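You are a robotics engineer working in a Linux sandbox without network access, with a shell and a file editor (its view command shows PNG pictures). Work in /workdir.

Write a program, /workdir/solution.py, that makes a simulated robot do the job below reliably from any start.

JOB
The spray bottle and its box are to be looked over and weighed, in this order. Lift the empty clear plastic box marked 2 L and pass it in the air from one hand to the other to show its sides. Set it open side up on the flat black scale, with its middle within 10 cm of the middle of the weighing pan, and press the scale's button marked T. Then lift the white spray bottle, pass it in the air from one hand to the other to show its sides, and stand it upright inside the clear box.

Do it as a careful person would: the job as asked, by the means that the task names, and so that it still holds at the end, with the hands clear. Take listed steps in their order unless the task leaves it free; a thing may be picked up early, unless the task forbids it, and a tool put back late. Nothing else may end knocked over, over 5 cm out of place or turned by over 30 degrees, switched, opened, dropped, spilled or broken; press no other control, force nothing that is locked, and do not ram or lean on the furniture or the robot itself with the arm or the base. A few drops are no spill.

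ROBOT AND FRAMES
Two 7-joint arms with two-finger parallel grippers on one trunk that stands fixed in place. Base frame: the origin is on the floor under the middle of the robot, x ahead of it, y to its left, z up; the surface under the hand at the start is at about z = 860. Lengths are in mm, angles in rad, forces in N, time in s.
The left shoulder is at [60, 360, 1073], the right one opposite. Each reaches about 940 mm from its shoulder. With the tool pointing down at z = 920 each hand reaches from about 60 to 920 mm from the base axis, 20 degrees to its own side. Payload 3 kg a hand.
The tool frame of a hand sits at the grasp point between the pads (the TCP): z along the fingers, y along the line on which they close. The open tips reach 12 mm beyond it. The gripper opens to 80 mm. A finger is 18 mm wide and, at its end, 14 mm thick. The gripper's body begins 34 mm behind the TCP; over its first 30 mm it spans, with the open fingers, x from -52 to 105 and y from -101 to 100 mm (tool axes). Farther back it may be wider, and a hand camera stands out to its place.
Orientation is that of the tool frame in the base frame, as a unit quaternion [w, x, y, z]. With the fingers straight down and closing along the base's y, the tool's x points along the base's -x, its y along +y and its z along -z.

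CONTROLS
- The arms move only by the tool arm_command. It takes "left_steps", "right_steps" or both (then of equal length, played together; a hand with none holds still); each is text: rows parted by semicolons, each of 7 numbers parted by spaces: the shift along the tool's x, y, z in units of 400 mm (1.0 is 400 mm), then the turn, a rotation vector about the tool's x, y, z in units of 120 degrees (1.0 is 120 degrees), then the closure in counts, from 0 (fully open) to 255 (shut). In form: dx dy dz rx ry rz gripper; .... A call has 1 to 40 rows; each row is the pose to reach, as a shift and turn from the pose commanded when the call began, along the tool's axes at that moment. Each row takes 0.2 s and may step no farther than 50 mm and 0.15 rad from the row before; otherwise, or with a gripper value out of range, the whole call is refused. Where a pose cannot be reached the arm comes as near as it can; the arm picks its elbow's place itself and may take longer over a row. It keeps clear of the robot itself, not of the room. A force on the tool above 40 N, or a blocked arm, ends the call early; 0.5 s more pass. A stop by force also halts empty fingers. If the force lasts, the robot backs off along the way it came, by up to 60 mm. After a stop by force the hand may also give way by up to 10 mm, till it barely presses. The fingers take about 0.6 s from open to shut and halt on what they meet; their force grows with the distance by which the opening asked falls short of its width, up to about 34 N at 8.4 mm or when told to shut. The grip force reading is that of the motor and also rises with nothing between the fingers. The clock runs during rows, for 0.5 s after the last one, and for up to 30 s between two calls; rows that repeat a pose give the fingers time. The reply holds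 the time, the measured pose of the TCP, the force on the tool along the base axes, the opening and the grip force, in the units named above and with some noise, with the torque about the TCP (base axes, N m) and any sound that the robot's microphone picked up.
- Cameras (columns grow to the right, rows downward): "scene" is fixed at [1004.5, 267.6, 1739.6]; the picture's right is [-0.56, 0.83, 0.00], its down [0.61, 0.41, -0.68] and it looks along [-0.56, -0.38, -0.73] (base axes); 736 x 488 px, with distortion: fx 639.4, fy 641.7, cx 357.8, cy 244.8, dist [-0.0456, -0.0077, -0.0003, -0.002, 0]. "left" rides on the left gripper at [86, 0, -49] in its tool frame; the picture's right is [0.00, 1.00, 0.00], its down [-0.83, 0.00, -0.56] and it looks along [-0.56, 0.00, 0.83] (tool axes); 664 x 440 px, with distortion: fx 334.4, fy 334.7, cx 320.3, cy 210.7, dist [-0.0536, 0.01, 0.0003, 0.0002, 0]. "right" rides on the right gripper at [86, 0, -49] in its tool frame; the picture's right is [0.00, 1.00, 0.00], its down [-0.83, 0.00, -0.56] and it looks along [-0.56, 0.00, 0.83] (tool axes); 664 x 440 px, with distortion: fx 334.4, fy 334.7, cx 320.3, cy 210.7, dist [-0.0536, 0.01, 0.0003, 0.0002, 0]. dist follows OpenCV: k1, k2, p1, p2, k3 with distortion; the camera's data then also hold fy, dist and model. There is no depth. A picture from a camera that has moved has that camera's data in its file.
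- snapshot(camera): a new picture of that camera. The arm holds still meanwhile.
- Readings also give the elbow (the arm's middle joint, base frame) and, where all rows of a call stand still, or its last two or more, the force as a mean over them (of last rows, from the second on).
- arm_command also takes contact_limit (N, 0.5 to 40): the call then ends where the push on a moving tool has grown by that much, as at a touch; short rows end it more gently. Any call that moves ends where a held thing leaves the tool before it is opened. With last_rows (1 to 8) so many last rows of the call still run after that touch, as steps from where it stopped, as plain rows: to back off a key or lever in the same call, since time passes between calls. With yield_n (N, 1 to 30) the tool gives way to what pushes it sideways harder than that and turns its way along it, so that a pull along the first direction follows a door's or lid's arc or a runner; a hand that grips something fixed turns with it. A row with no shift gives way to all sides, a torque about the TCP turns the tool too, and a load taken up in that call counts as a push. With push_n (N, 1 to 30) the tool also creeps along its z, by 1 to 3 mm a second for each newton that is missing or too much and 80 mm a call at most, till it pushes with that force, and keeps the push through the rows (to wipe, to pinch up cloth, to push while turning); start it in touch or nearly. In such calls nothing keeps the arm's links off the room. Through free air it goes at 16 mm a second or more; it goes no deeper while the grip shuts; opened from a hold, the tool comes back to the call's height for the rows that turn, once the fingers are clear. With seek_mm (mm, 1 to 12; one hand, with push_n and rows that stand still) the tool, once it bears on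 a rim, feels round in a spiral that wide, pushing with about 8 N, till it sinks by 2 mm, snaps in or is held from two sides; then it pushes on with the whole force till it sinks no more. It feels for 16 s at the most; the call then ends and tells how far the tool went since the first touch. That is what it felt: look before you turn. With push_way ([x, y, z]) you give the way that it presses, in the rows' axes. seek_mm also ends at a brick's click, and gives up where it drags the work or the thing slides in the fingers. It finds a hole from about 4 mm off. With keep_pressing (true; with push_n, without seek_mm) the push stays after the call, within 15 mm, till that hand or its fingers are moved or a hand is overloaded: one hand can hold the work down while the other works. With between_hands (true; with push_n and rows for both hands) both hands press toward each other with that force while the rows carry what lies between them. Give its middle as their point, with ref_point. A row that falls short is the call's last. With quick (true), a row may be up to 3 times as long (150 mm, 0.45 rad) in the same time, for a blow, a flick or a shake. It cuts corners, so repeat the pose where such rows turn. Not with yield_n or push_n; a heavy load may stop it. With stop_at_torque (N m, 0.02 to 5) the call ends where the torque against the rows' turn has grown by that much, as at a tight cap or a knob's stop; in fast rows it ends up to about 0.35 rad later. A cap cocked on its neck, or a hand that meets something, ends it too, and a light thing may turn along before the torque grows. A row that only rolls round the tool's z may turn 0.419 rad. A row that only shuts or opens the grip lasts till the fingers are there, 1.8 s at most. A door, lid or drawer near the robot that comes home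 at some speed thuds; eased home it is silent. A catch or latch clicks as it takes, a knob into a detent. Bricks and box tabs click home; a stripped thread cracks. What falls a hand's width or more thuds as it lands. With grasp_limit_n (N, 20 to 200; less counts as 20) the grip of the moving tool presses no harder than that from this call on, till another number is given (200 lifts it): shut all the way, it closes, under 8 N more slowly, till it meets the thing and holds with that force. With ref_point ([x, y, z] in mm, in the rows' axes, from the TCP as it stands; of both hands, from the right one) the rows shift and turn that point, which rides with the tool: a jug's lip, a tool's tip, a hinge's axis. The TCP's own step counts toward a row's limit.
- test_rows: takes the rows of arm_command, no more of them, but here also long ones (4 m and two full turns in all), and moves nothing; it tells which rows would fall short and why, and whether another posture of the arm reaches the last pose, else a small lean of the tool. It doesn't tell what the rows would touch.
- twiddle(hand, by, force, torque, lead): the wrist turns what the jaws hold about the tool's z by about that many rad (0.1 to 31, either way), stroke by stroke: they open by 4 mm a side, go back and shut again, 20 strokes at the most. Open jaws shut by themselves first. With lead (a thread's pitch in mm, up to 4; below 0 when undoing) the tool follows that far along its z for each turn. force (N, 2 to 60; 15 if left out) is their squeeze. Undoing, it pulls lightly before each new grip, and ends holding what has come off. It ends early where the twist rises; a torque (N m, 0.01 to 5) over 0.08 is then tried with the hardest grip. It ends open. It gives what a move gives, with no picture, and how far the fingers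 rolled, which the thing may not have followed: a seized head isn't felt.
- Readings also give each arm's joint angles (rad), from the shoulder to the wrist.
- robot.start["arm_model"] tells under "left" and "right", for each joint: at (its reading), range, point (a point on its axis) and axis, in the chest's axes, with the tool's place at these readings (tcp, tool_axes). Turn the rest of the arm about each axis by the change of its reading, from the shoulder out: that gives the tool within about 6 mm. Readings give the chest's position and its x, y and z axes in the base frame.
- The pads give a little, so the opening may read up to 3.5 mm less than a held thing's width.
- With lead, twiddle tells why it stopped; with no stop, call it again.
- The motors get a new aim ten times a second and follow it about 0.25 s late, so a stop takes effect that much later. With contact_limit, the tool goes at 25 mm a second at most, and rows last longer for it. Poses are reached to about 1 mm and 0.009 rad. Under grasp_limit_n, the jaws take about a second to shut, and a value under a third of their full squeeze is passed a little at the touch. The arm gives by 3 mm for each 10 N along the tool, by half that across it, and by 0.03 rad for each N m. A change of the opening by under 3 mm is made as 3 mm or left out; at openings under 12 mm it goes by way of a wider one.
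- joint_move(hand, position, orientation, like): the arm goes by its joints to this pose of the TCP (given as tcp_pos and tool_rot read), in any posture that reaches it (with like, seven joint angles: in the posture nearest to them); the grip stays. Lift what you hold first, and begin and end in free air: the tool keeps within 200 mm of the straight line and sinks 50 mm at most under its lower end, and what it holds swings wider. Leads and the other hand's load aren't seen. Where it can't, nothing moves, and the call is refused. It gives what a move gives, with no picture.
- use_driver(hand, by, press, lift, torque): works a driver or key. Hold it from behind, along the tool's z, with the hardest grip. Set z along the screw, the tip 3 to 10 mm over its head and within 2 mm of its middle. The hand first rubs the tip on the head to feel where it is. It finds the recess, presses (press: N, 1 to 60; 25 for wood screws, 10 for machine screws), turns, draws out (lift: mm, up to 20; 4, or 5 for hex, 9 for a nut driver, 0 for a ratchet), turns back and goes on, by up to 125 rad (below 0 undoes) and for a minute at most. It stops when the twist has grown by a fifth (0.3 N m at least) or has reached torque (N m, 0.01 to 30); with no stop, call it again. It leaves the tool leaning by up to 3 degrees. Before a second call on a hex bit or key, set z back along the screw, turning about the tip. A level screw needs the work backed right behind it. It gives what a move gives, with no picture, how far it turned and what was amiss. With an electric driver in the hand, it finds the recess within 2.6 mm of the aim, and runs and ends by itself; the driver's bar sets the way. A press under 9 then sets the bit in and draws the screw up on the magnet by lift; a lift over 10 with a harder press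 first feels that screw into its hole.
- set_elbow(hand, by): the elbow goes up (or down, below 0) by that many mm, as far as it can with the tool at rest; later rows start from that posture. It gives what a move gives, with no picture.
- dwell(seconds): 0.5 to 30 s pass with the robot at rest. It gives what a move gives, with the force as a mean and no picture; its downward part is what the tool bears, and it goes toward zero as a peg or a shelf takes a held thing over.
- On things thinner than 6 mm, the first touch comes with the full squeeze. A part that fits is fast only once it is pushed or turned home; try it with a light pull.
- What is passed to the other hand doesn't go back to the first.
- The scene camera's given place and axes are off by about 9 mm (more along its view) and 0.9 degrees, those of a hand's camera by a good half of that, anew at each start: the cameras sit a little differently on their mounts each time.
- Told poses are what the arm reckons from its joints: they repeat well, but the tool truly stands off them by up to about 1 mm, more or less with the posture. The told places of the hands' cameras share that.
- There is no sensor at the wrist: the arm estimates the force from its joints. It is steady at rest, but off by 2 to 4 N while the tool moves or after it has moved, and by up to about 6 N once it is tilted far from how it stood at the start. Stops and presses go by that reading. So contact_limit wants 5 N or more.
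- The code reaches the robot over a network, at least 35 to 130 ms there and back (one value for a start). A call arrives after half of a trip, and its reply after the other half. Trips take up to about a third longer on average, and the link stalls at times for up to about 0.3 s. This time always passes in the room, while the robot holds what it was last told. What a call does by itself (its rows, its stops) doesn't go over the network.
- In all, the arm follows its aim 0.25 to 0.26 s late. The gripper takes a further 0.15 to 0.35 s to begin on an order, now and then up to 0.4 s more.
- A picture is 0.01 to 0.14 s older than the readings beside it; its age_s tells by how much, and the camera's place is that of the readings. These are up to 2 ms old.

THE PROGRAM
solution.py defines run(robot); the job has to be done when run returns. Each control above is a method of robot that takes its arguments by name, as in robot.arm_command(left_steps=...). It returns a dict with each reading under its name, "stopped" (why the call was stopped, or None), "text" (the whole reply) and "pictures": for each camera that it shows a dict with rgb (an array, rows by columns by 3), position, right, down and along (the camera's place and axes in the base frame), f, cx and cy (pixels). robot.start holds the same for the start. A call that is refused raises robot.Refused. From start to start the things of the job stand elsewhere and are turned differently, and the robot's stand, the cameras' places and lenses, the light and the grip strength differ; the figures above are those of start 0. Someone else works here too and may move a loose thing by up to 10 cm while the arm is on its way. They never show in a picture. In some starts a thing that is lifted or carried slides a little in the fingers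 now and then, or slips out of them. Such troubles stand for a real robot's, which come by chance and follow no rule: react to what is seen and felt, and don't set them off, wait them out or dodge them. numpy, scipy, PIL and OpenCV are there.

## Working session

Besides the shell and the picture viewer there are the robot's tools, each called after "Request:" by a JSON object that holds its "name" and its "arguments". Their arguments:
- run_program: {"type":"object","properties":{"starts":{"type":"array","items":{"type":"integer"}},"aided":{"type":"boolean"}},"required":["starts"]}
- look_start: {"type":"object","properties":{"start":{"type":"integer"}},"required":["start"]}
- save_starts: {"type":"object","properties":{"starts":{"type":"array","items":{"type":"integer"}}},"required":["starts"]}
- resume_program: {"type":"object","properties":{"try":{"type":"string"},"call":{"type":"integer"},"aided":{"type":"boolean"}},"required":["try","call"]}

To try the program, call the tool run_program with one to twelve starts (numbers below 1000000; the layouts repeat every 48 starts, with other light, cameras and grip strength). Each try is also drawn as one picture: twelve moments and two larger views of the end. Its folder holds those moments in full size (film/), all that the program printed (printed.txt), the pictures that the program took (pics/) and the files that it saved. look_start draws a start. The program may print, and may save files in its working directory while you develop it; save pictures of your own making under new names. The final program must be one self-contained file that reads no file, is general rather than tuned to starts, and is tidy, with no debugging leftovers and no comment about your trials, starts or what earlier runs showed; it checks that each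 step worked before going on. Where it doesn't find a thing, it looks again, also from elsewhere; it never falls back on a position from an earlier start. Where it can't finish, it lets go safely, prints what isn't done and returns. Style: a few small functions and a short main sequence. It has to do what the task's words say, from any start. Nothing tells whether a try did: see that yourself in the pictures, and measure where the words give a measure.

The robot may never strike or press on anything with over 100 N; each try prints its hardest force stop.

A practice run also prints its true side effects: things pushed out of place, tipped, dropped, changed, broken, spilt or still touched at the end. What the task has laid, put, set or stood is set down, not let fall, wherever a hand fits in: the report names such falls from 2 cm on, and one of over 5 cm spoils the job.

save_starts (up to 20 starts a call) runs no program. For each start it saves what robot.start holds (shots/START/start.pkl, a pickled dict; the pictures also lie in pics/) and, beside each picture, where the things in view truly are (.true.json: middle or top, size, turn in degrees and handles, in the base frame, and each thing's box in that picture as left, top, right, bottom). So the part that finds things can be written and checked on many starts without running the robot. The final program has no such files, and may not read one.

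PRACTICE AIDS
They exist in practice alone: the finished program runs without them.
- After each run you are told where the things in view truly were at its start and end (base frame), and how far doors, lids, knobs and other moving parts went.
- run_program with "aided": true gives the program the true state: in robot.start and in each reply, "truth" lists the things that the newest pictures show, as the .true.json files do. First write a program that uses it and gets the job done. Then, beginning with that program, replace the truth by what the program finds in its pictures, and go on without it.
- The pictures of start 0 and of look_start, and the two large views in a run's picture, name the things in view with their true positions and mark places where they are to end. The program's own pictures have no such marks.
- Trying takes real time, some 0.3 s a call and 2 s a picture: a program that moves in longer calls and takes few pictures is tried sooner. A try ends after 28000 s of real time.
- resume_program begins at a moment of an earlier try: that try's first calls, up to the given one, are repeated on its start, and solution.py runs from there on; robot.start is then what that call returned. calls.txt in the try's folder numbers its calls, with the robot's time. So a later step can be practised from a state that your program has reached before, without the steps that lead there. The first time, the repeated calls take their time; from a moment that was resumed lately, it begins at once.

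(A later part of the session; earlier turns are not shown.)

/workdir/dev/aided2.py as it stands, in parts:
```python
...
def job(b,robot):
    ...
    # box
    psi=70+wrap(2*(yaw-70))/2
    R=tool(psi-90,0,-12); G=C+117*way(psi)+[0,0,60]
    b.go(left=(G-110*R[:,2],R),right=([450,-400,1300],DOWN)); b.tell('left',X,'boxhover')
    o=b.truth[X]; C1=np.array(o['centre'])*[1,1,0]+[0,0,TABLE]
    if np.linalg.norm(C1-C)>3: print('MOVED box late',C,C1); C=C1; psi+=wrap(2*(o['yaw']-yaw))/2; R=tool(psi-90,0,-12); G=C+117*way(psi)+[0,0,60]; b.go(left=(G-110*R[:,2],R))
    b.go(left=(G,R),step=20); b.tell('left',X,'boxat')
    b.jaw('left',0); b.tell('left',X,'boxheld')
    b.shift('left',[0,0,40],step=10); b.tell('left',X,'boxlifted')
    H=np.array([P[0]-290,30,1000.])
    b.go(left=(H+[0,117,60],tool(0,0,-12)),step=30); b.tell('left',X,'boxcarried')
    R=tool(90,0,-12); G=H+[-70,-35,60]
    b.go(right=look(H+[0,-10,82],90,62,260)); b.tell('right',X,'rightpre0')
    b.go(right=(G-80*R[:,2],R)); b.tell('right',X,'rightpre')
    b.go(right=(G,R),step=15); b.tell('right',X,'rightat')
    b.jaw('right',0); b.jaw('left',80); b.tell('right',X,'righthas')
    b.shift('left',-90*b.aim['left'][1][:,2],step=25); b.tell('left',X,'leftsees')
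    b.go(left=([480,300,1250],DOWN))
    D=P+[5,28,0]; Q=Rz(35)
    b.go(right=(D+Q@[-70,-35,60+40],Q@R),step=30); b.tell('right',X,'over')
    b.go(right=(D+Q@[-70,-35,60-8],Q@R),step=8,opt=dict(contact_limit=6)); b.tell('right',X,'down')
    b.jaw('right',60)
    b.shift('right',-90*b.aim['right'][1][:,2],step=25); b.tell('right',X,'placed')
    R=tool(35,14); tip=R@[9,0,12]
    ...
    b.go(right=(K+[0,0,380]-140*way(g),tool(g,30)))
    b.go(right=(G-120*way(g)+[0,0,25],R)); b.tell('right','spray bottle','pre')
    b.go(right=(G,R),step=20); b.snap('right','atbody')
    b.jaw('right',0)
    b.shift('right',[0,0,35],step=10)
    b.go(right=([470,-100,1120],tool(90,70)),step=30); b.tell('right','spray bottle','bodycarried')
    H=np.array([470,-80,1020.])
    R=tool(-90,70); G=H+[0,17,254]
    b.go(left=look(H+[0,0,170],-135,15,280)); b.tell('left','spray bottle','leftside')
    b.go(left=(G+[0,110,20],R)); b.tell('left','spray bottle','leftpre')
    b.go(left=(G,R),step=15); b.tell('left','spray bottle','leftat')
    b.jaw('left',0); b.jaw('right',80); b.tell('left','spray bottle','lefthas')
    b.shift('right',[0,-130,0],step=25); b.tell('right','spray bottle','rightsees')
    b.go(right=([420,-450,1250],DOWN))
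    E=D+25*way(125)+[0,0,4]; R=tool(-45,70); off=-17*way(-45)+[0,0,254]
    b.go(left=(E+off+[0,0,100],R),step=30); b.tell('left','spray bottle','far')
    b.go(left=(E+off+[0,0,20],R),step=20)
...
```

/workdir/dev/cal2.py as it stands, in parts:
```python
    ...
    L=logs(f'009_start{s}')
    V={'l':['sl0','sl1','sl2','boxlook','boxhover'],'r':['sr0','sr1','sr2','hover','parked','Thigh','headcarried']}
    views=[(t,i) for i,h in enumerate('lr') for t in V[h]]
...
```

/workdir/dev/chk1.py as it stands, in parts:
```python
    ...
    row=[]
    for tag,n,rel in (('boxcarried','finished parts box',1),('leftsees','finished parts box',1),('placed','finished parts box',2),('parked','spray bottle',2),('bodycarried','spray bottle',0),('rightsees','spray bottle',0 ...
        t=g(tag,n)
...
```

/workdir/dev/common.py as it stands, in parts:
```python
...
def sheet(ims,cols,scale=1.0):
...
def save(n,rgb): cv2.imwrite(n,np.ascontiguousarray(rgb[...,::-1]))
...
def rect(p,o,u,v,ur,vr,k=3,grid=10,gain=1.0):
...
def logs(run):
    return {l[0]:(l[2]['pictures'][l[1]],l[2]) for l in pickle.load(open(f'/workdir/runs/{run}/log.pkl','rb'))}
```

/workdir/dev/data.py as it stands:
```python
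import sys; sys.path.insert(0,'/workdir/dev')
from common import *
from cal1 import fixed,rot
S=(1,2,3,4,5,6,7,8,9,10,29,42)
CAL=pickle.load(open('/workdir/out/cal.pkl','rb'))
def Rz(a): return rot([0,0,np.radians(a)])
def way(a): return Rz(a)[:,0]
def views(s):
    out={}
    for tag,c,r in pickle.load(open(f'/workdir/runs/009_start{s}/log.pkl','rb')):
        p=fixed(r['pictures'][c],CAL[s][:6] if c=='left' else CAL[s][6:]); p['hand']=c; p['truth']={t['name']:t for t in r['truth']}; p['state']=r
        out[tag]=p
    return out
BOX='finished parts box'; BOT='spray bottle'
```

View /workdir/out/a.png

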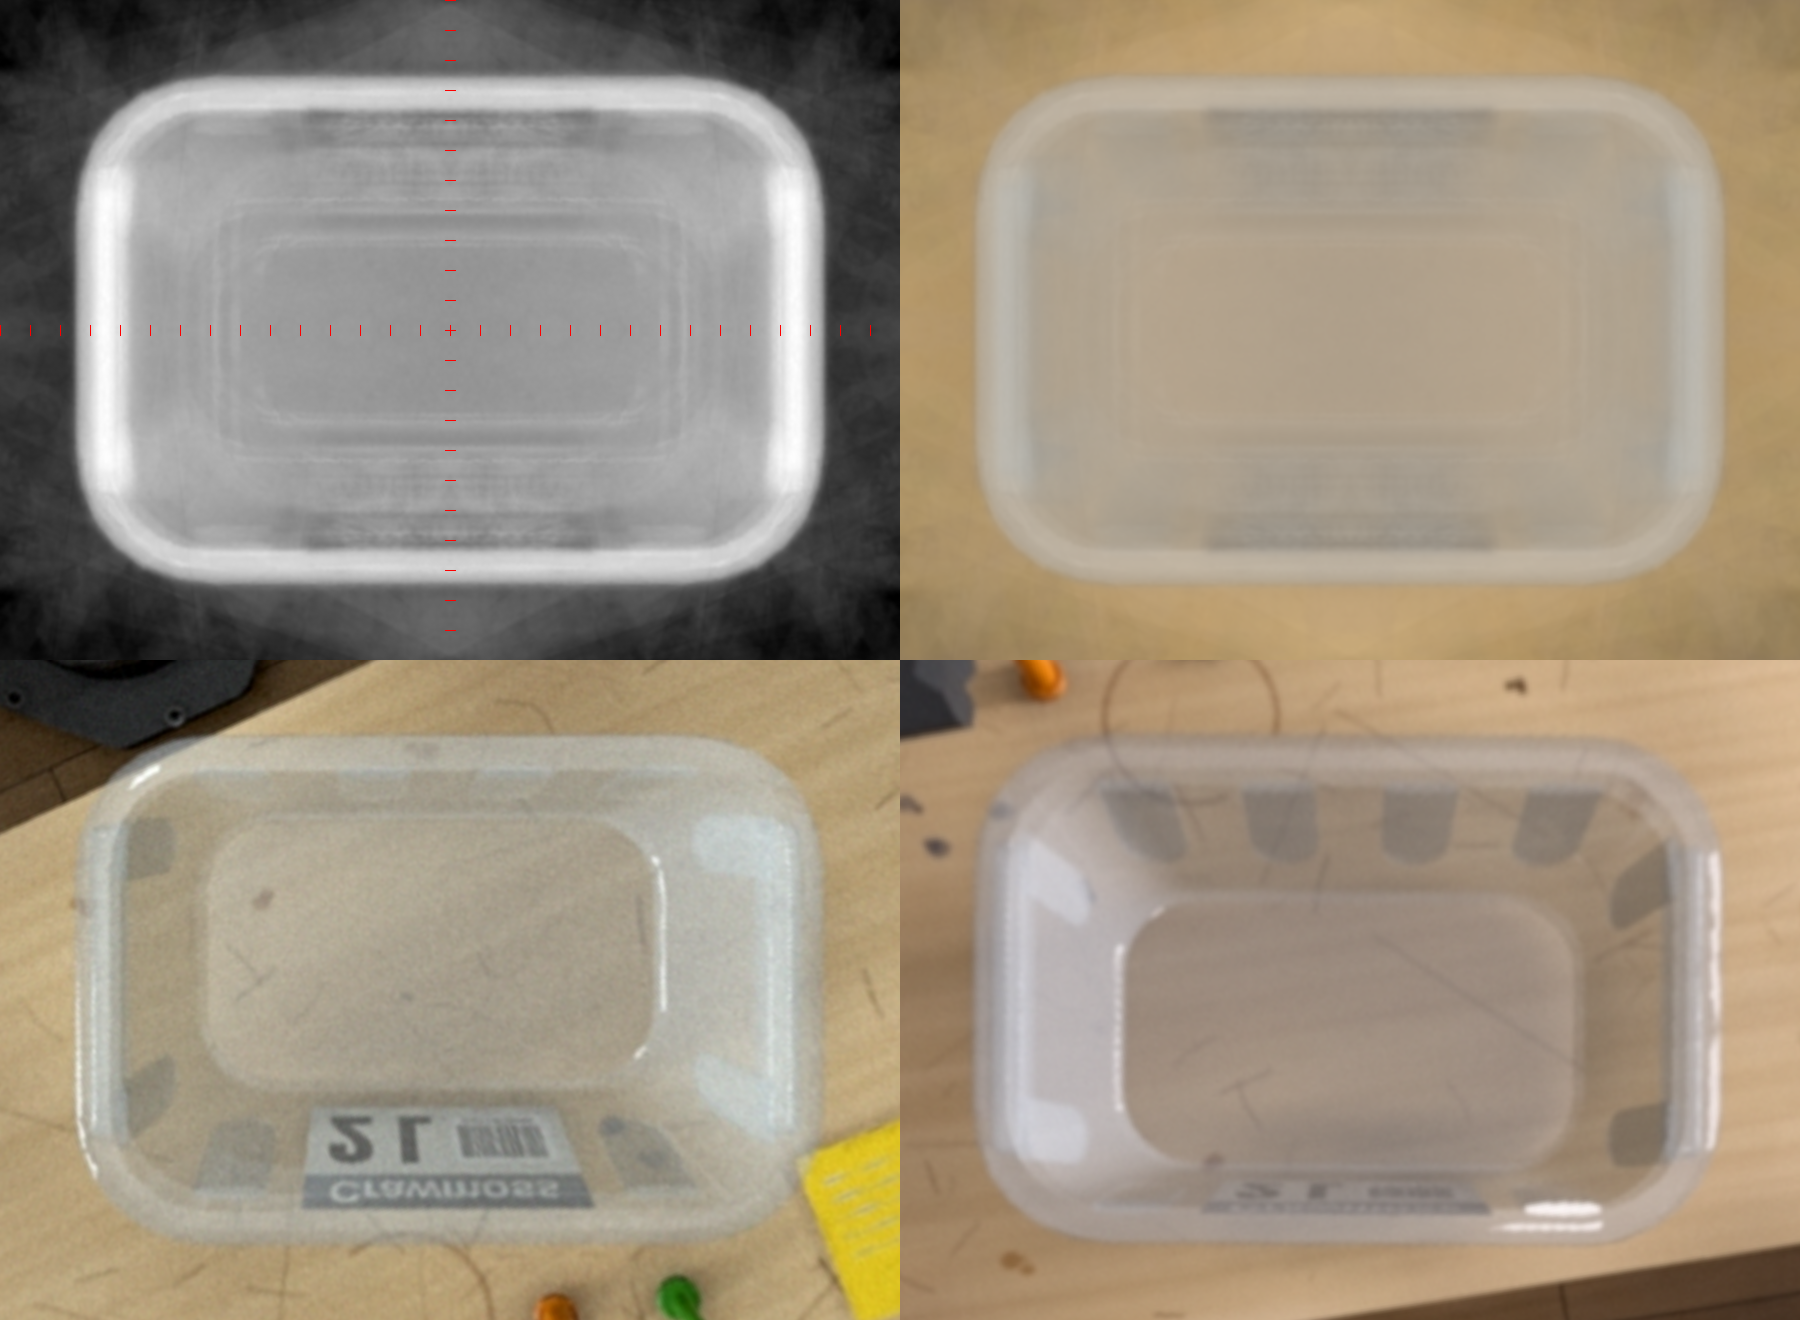

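```bash
cd /workdir && cat > dev/v1.py <<'E'
import sys; sys.path.insert(0,'dev')
from common import *
L=logs('009_start7')
tags=('hover','athead','headcarried','parked','boxhover','boxlifted','boxcarried','rightpre0','rightpre','righthas','leftsees','over','placed','Thigh','pre','bodycarried','leftside','leftpre','lefthas','rightsees','far','stood','end','Tdone')
ims=[]
for t in tags:
    im=L[t][0]['rgb'].copy(); cv2.putText(im,t,(5,30),0,1.1,(255,0,0),2); ims.append(im)
save('out/a.png',sheet(ims,4,0.68))
E
python3 dev/v1.py
```

```text
(no output)
```

View /workdir/out/a.png

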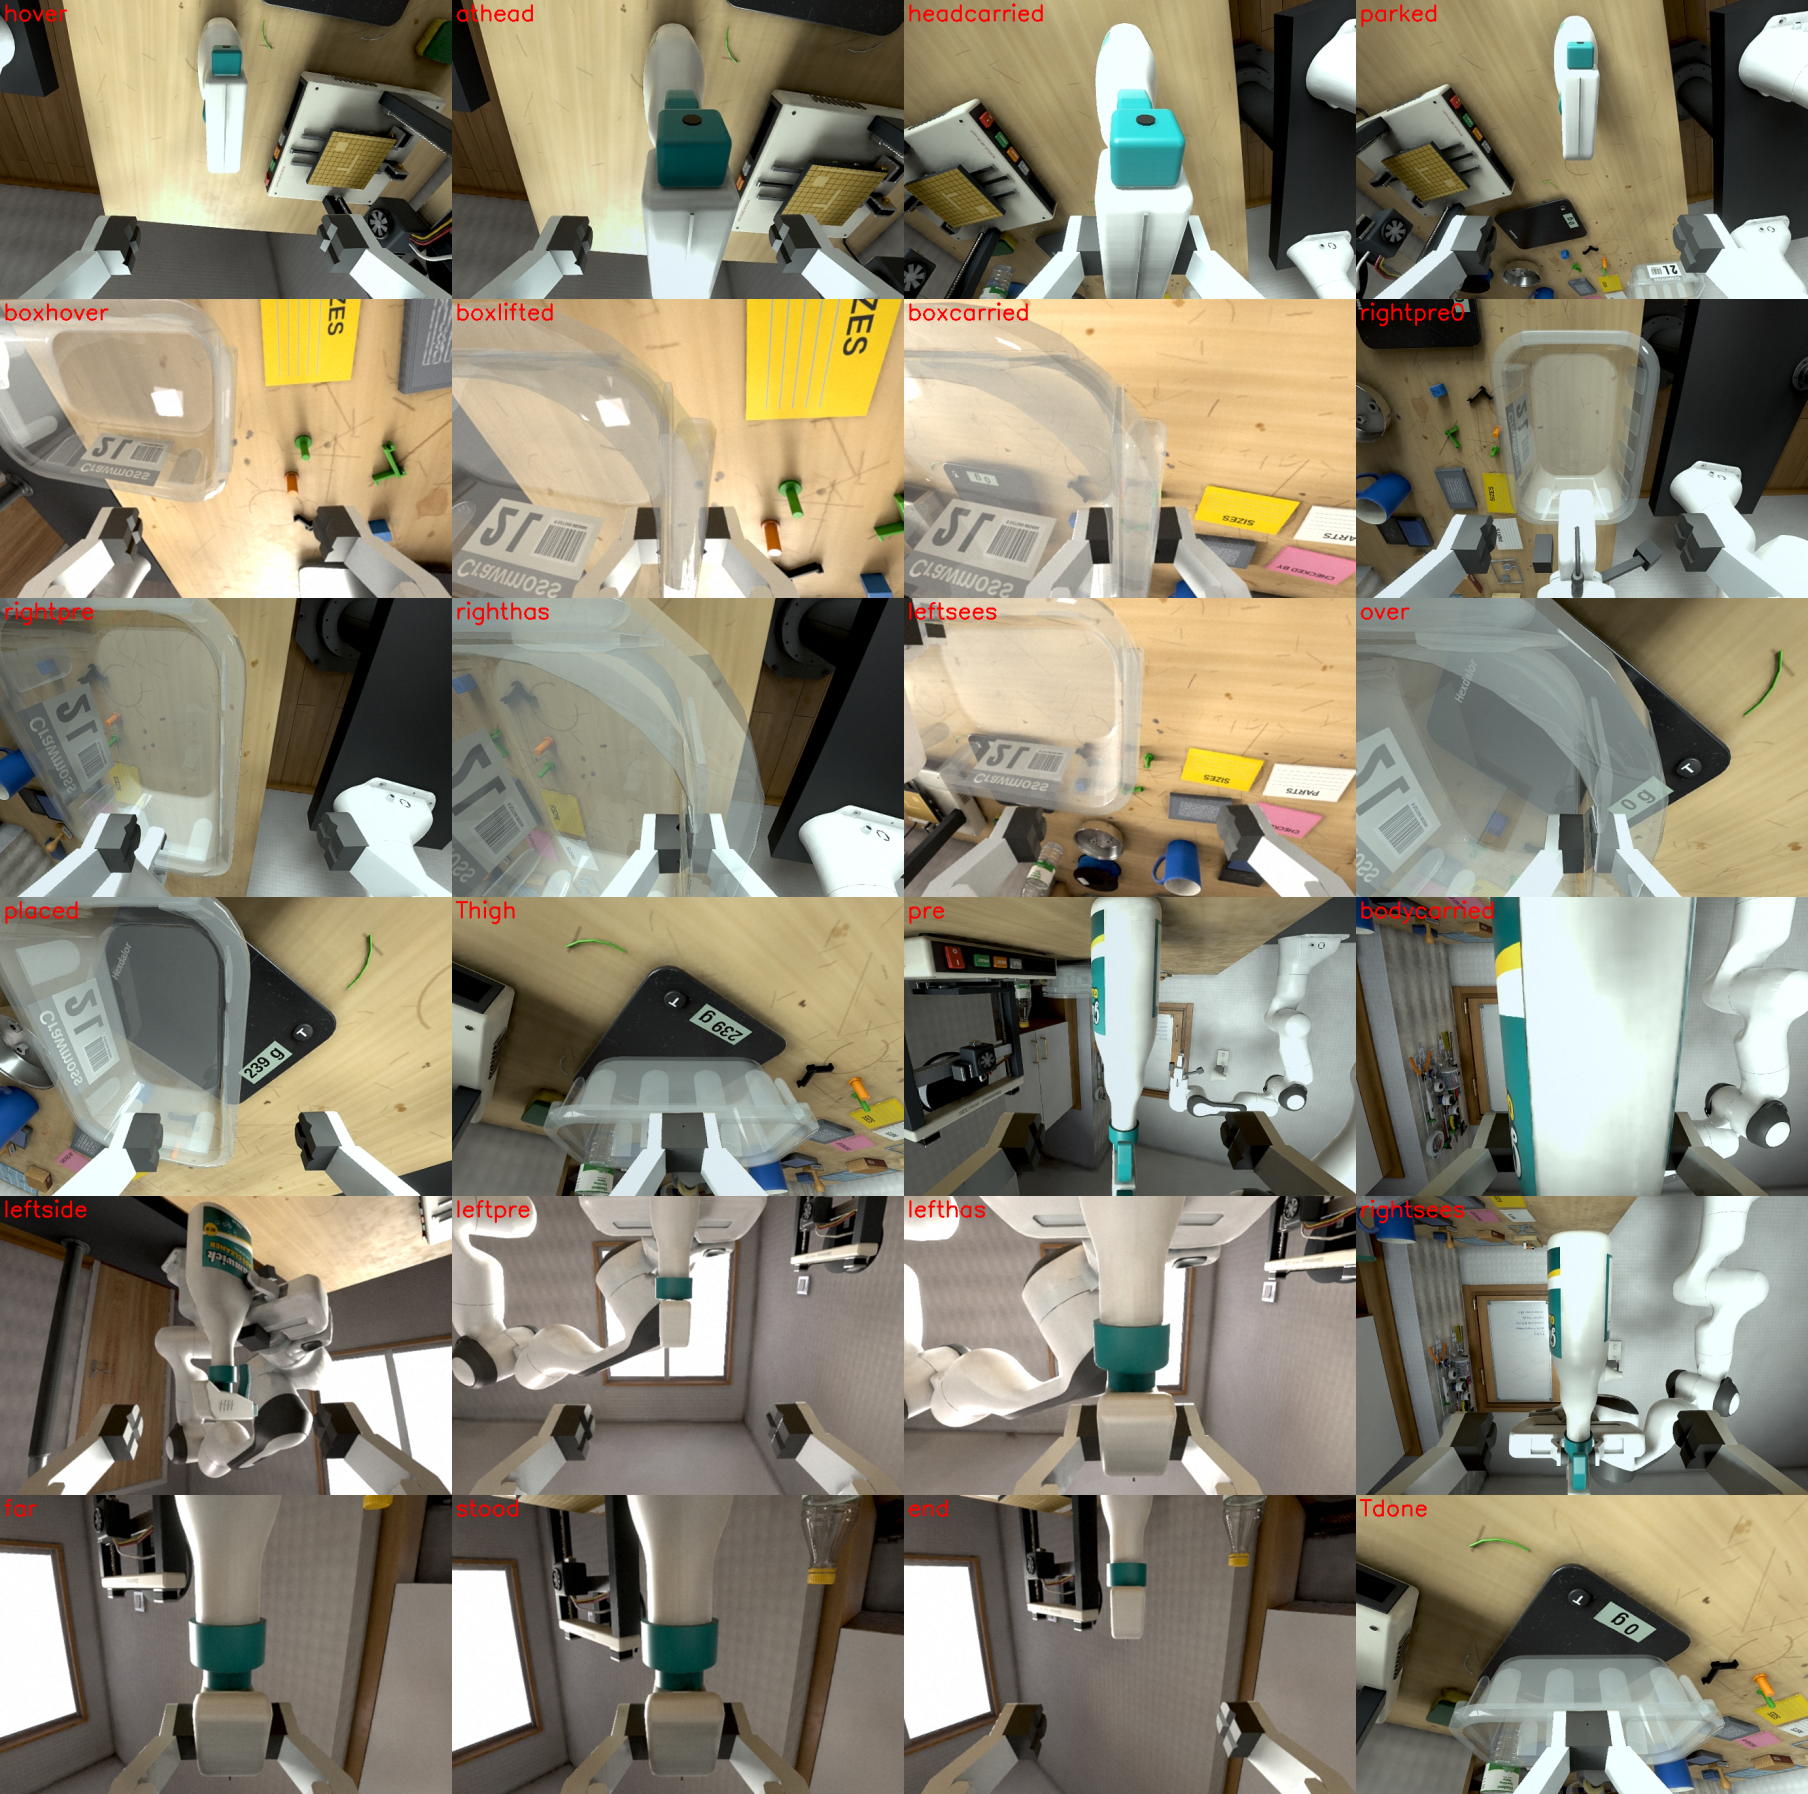

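```bash
cd /workdir && cat > dev/vis.py <<'E'
import cv2, numpy as np
from scipy.optimize import least_squares
from scipy.spatial.transform import Rotation
TABLE=860.
def rot(v): return Rotation.from_rotvec(v).as_matrix()
def Rz(a): return rot([0,0,np.radians(a)])
def frame(p,R=np.eye(3)):
    T=np.eye(4); T[:3,:3]=R; T[:3,3]=p; return T
def place(T,X): return np.asarray(X,float)@T[:3,:3].T+T[:3,3]
def slab(hx,hy,r,zs,at=(0,0),n=4):
    a=np.concatenate([np.linspace(k,k+1,n) for k in range(4)])*np.pi/2
    sx,sy=np.repeat([[1,-1,-1,1],[1,1,-1,-1]],n,1)
    xy=np.c_[sx*(hx-r)+r*np.cos(a),sy*(hy-r)+r*np.sin(a)]+at
    return np.vstack([np.c_[xy,np.full(4*n,z)] for z in zs])
PALE,TEAL,DARK,LIGHT=(-.5,0,1.5),(-1,.5,.5),(-1,0,0),(0,1,0)
BOXM=[(slab(124.5,84.5,45,[82],n=6),PALE)]
BOTM=[(np.vstack([slab(52,29,28,[3,95]),slab(46,26,25,[118]),slab(18,16,16,[170])]),PALE),
      (slab(14,14,14,[170,207]),PALE),
      (slab(16,16,16,[207,226]),TEAL),
      (slab(10.5,10.5,10.5,[226,238]),TEAL),
      (slab(44.5,11.5,3,[240,270],(2.5,0)),PALE),
      (slab(6,7,2,[253,269],(53,0)),TEAL)]
class View:
    def __init__(s,pic,opening=80):
        s.T=frame(pic['position'],np.column_stack([pic['right'],pic['down'],pic['along']]))
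        s.f=np.array([pic['f'],pic['fy']]); s.c=np.array([pic['cx'],pic['cy']]); s.k=pic['dist']
        s.rgb=pic['rgb']; s.log=cv2.GaussianBlur(np.log(pic['rgb']+np.float32(20)),(0,0),0.8)
    def project(s,X):
        X=(X-s.T[:3,3])@s.T[:3,:3]
        n=np.clip(X[...,:2]/np.maximum(X[...,2:],1e-3),-1.6,1.6); r=(n*n).sum(-1,keepdims=True)
        return n*(1+s.k[0]*r+s.k[1]*r*r)*s.f+s.c
def draw(v,model,T,im=None,k=1):
    im=cv2.resize(v.rgb,None,fx=k,fy=k,interpolation=cv2.INTER_CUBIC) if im is None else im
    for pts,col in model:
        uv=(v.project(place(T,pts))+.5)*k-.5
        h=cv2.convexHull((uv*16).astype(np.int32)); cv2.polylines(im,[h],True,(255,0,0) if col==PALE else (255,0,255),1,cv2.LINE_AA,4)
    return im
E
cat > dev/v3.py <<'E'
from data import *
from vis import *
ims=[]
for s,tags in ((7,('sr0','sr1','sr2','hover','athead','pre','leftside','leftpre')),(8,('sl1','sr0','sr1','leftside'))):
  V=views(s)
  for tag in tags:
    p=V[tag]; t=p['truth'][BOT]; T=frame(np.array(t['centre'])-[0,0,135]-3.5*way(t['yaw']+180),Rz(t['yaw']+180))
    v=View(p); im=draw(v,BOTM,T,k=2)
    uv=v.project(place(T,np.vstack([m[0] for m in BOTM])))*2
    c=(uv.min(0)+uv.max(0))/2; c=np.clip(c,[230,300],[1328-230,880-300]).astype(int)
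    ims.append(im[c[1]-300:c[1]+300,c[0]-230:c[0]+230])
save('/workdir/out/a.png',sheet(ims,4))
E
cd dev && python3 v3.py
```

```text
(no output)
```

View /workdir/out/a.png

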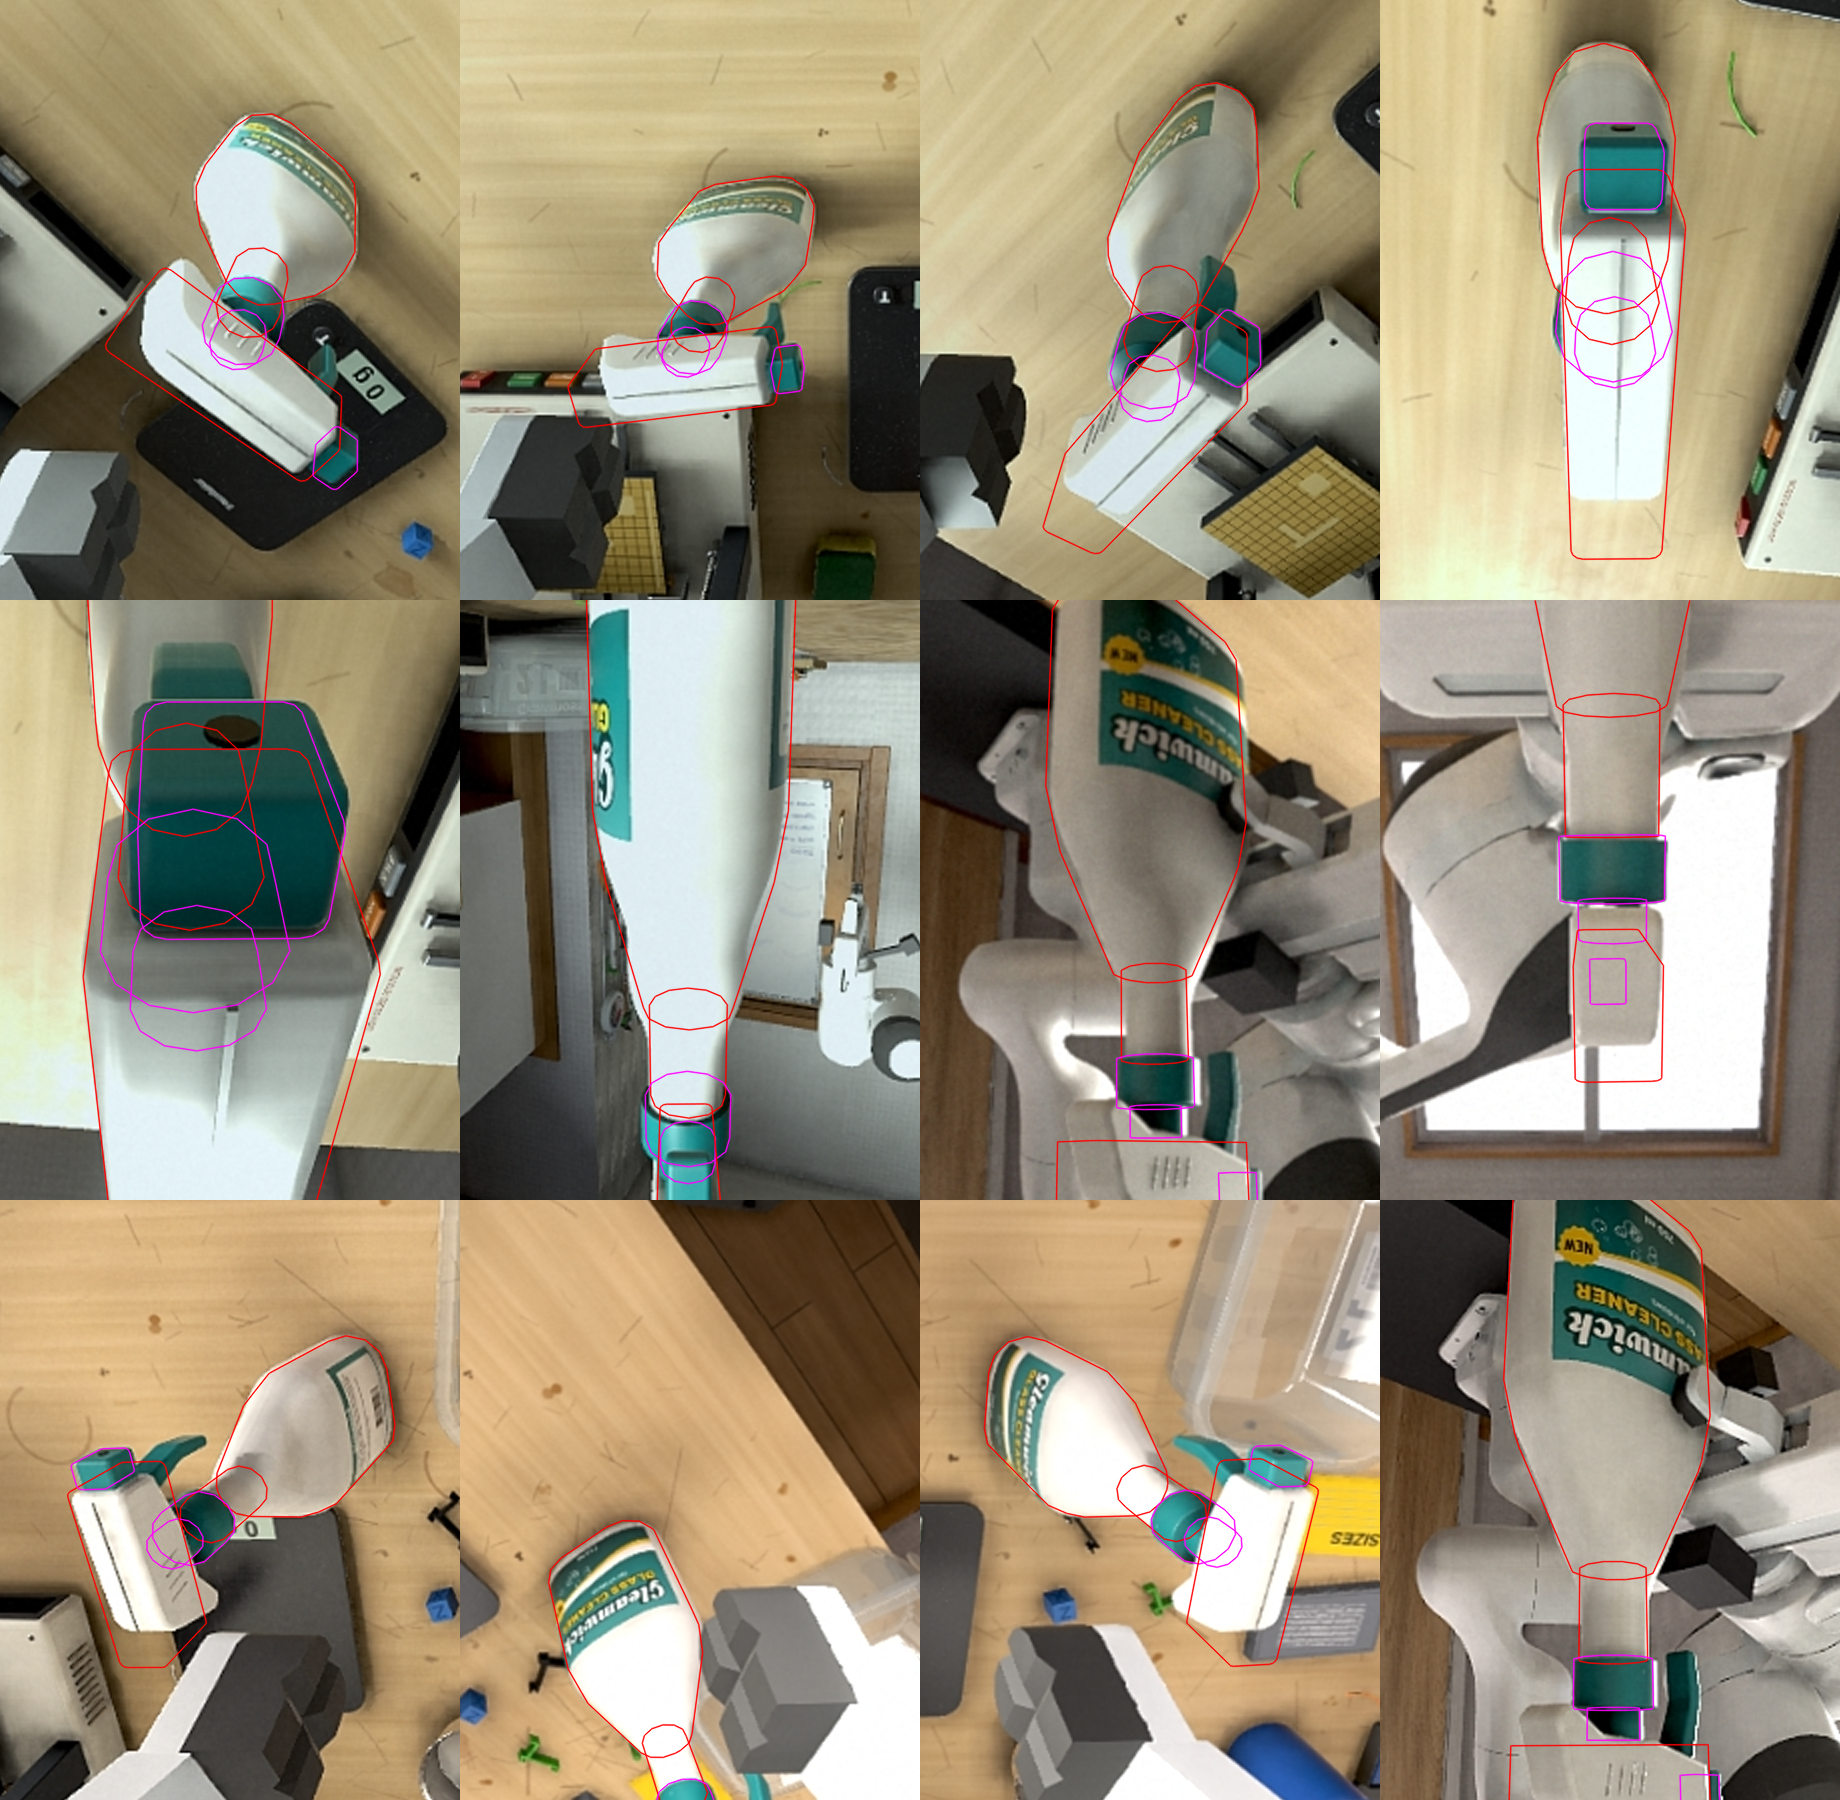

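```bash
cd /workdir/dev && cat > v4.py <<'E'
from data import *
ims=[]
for s,tag in ((7,'leftside'),(3,'leftside'),(9,'leftside'),(5,'sr1'),(8,'sl1'),(8,'sr1')):
    p=views(s)[tag]; t=p['truth'][BOT]; a=t['yaw']+180; o=np.array(t['centre'])-[0,0,135]-3.5*way(a)
    side=np.sign((p['position']-o)@way(a+90))
    ims.append(rect(p,o+side*10.5*way(a+90),way(a),[0,0,1],(-60,70),(190,280),k=4.5))
save('/workdir/out/a.png',sheet(ims,3))
E
python3 v4.py
```

```text
(no output)
```

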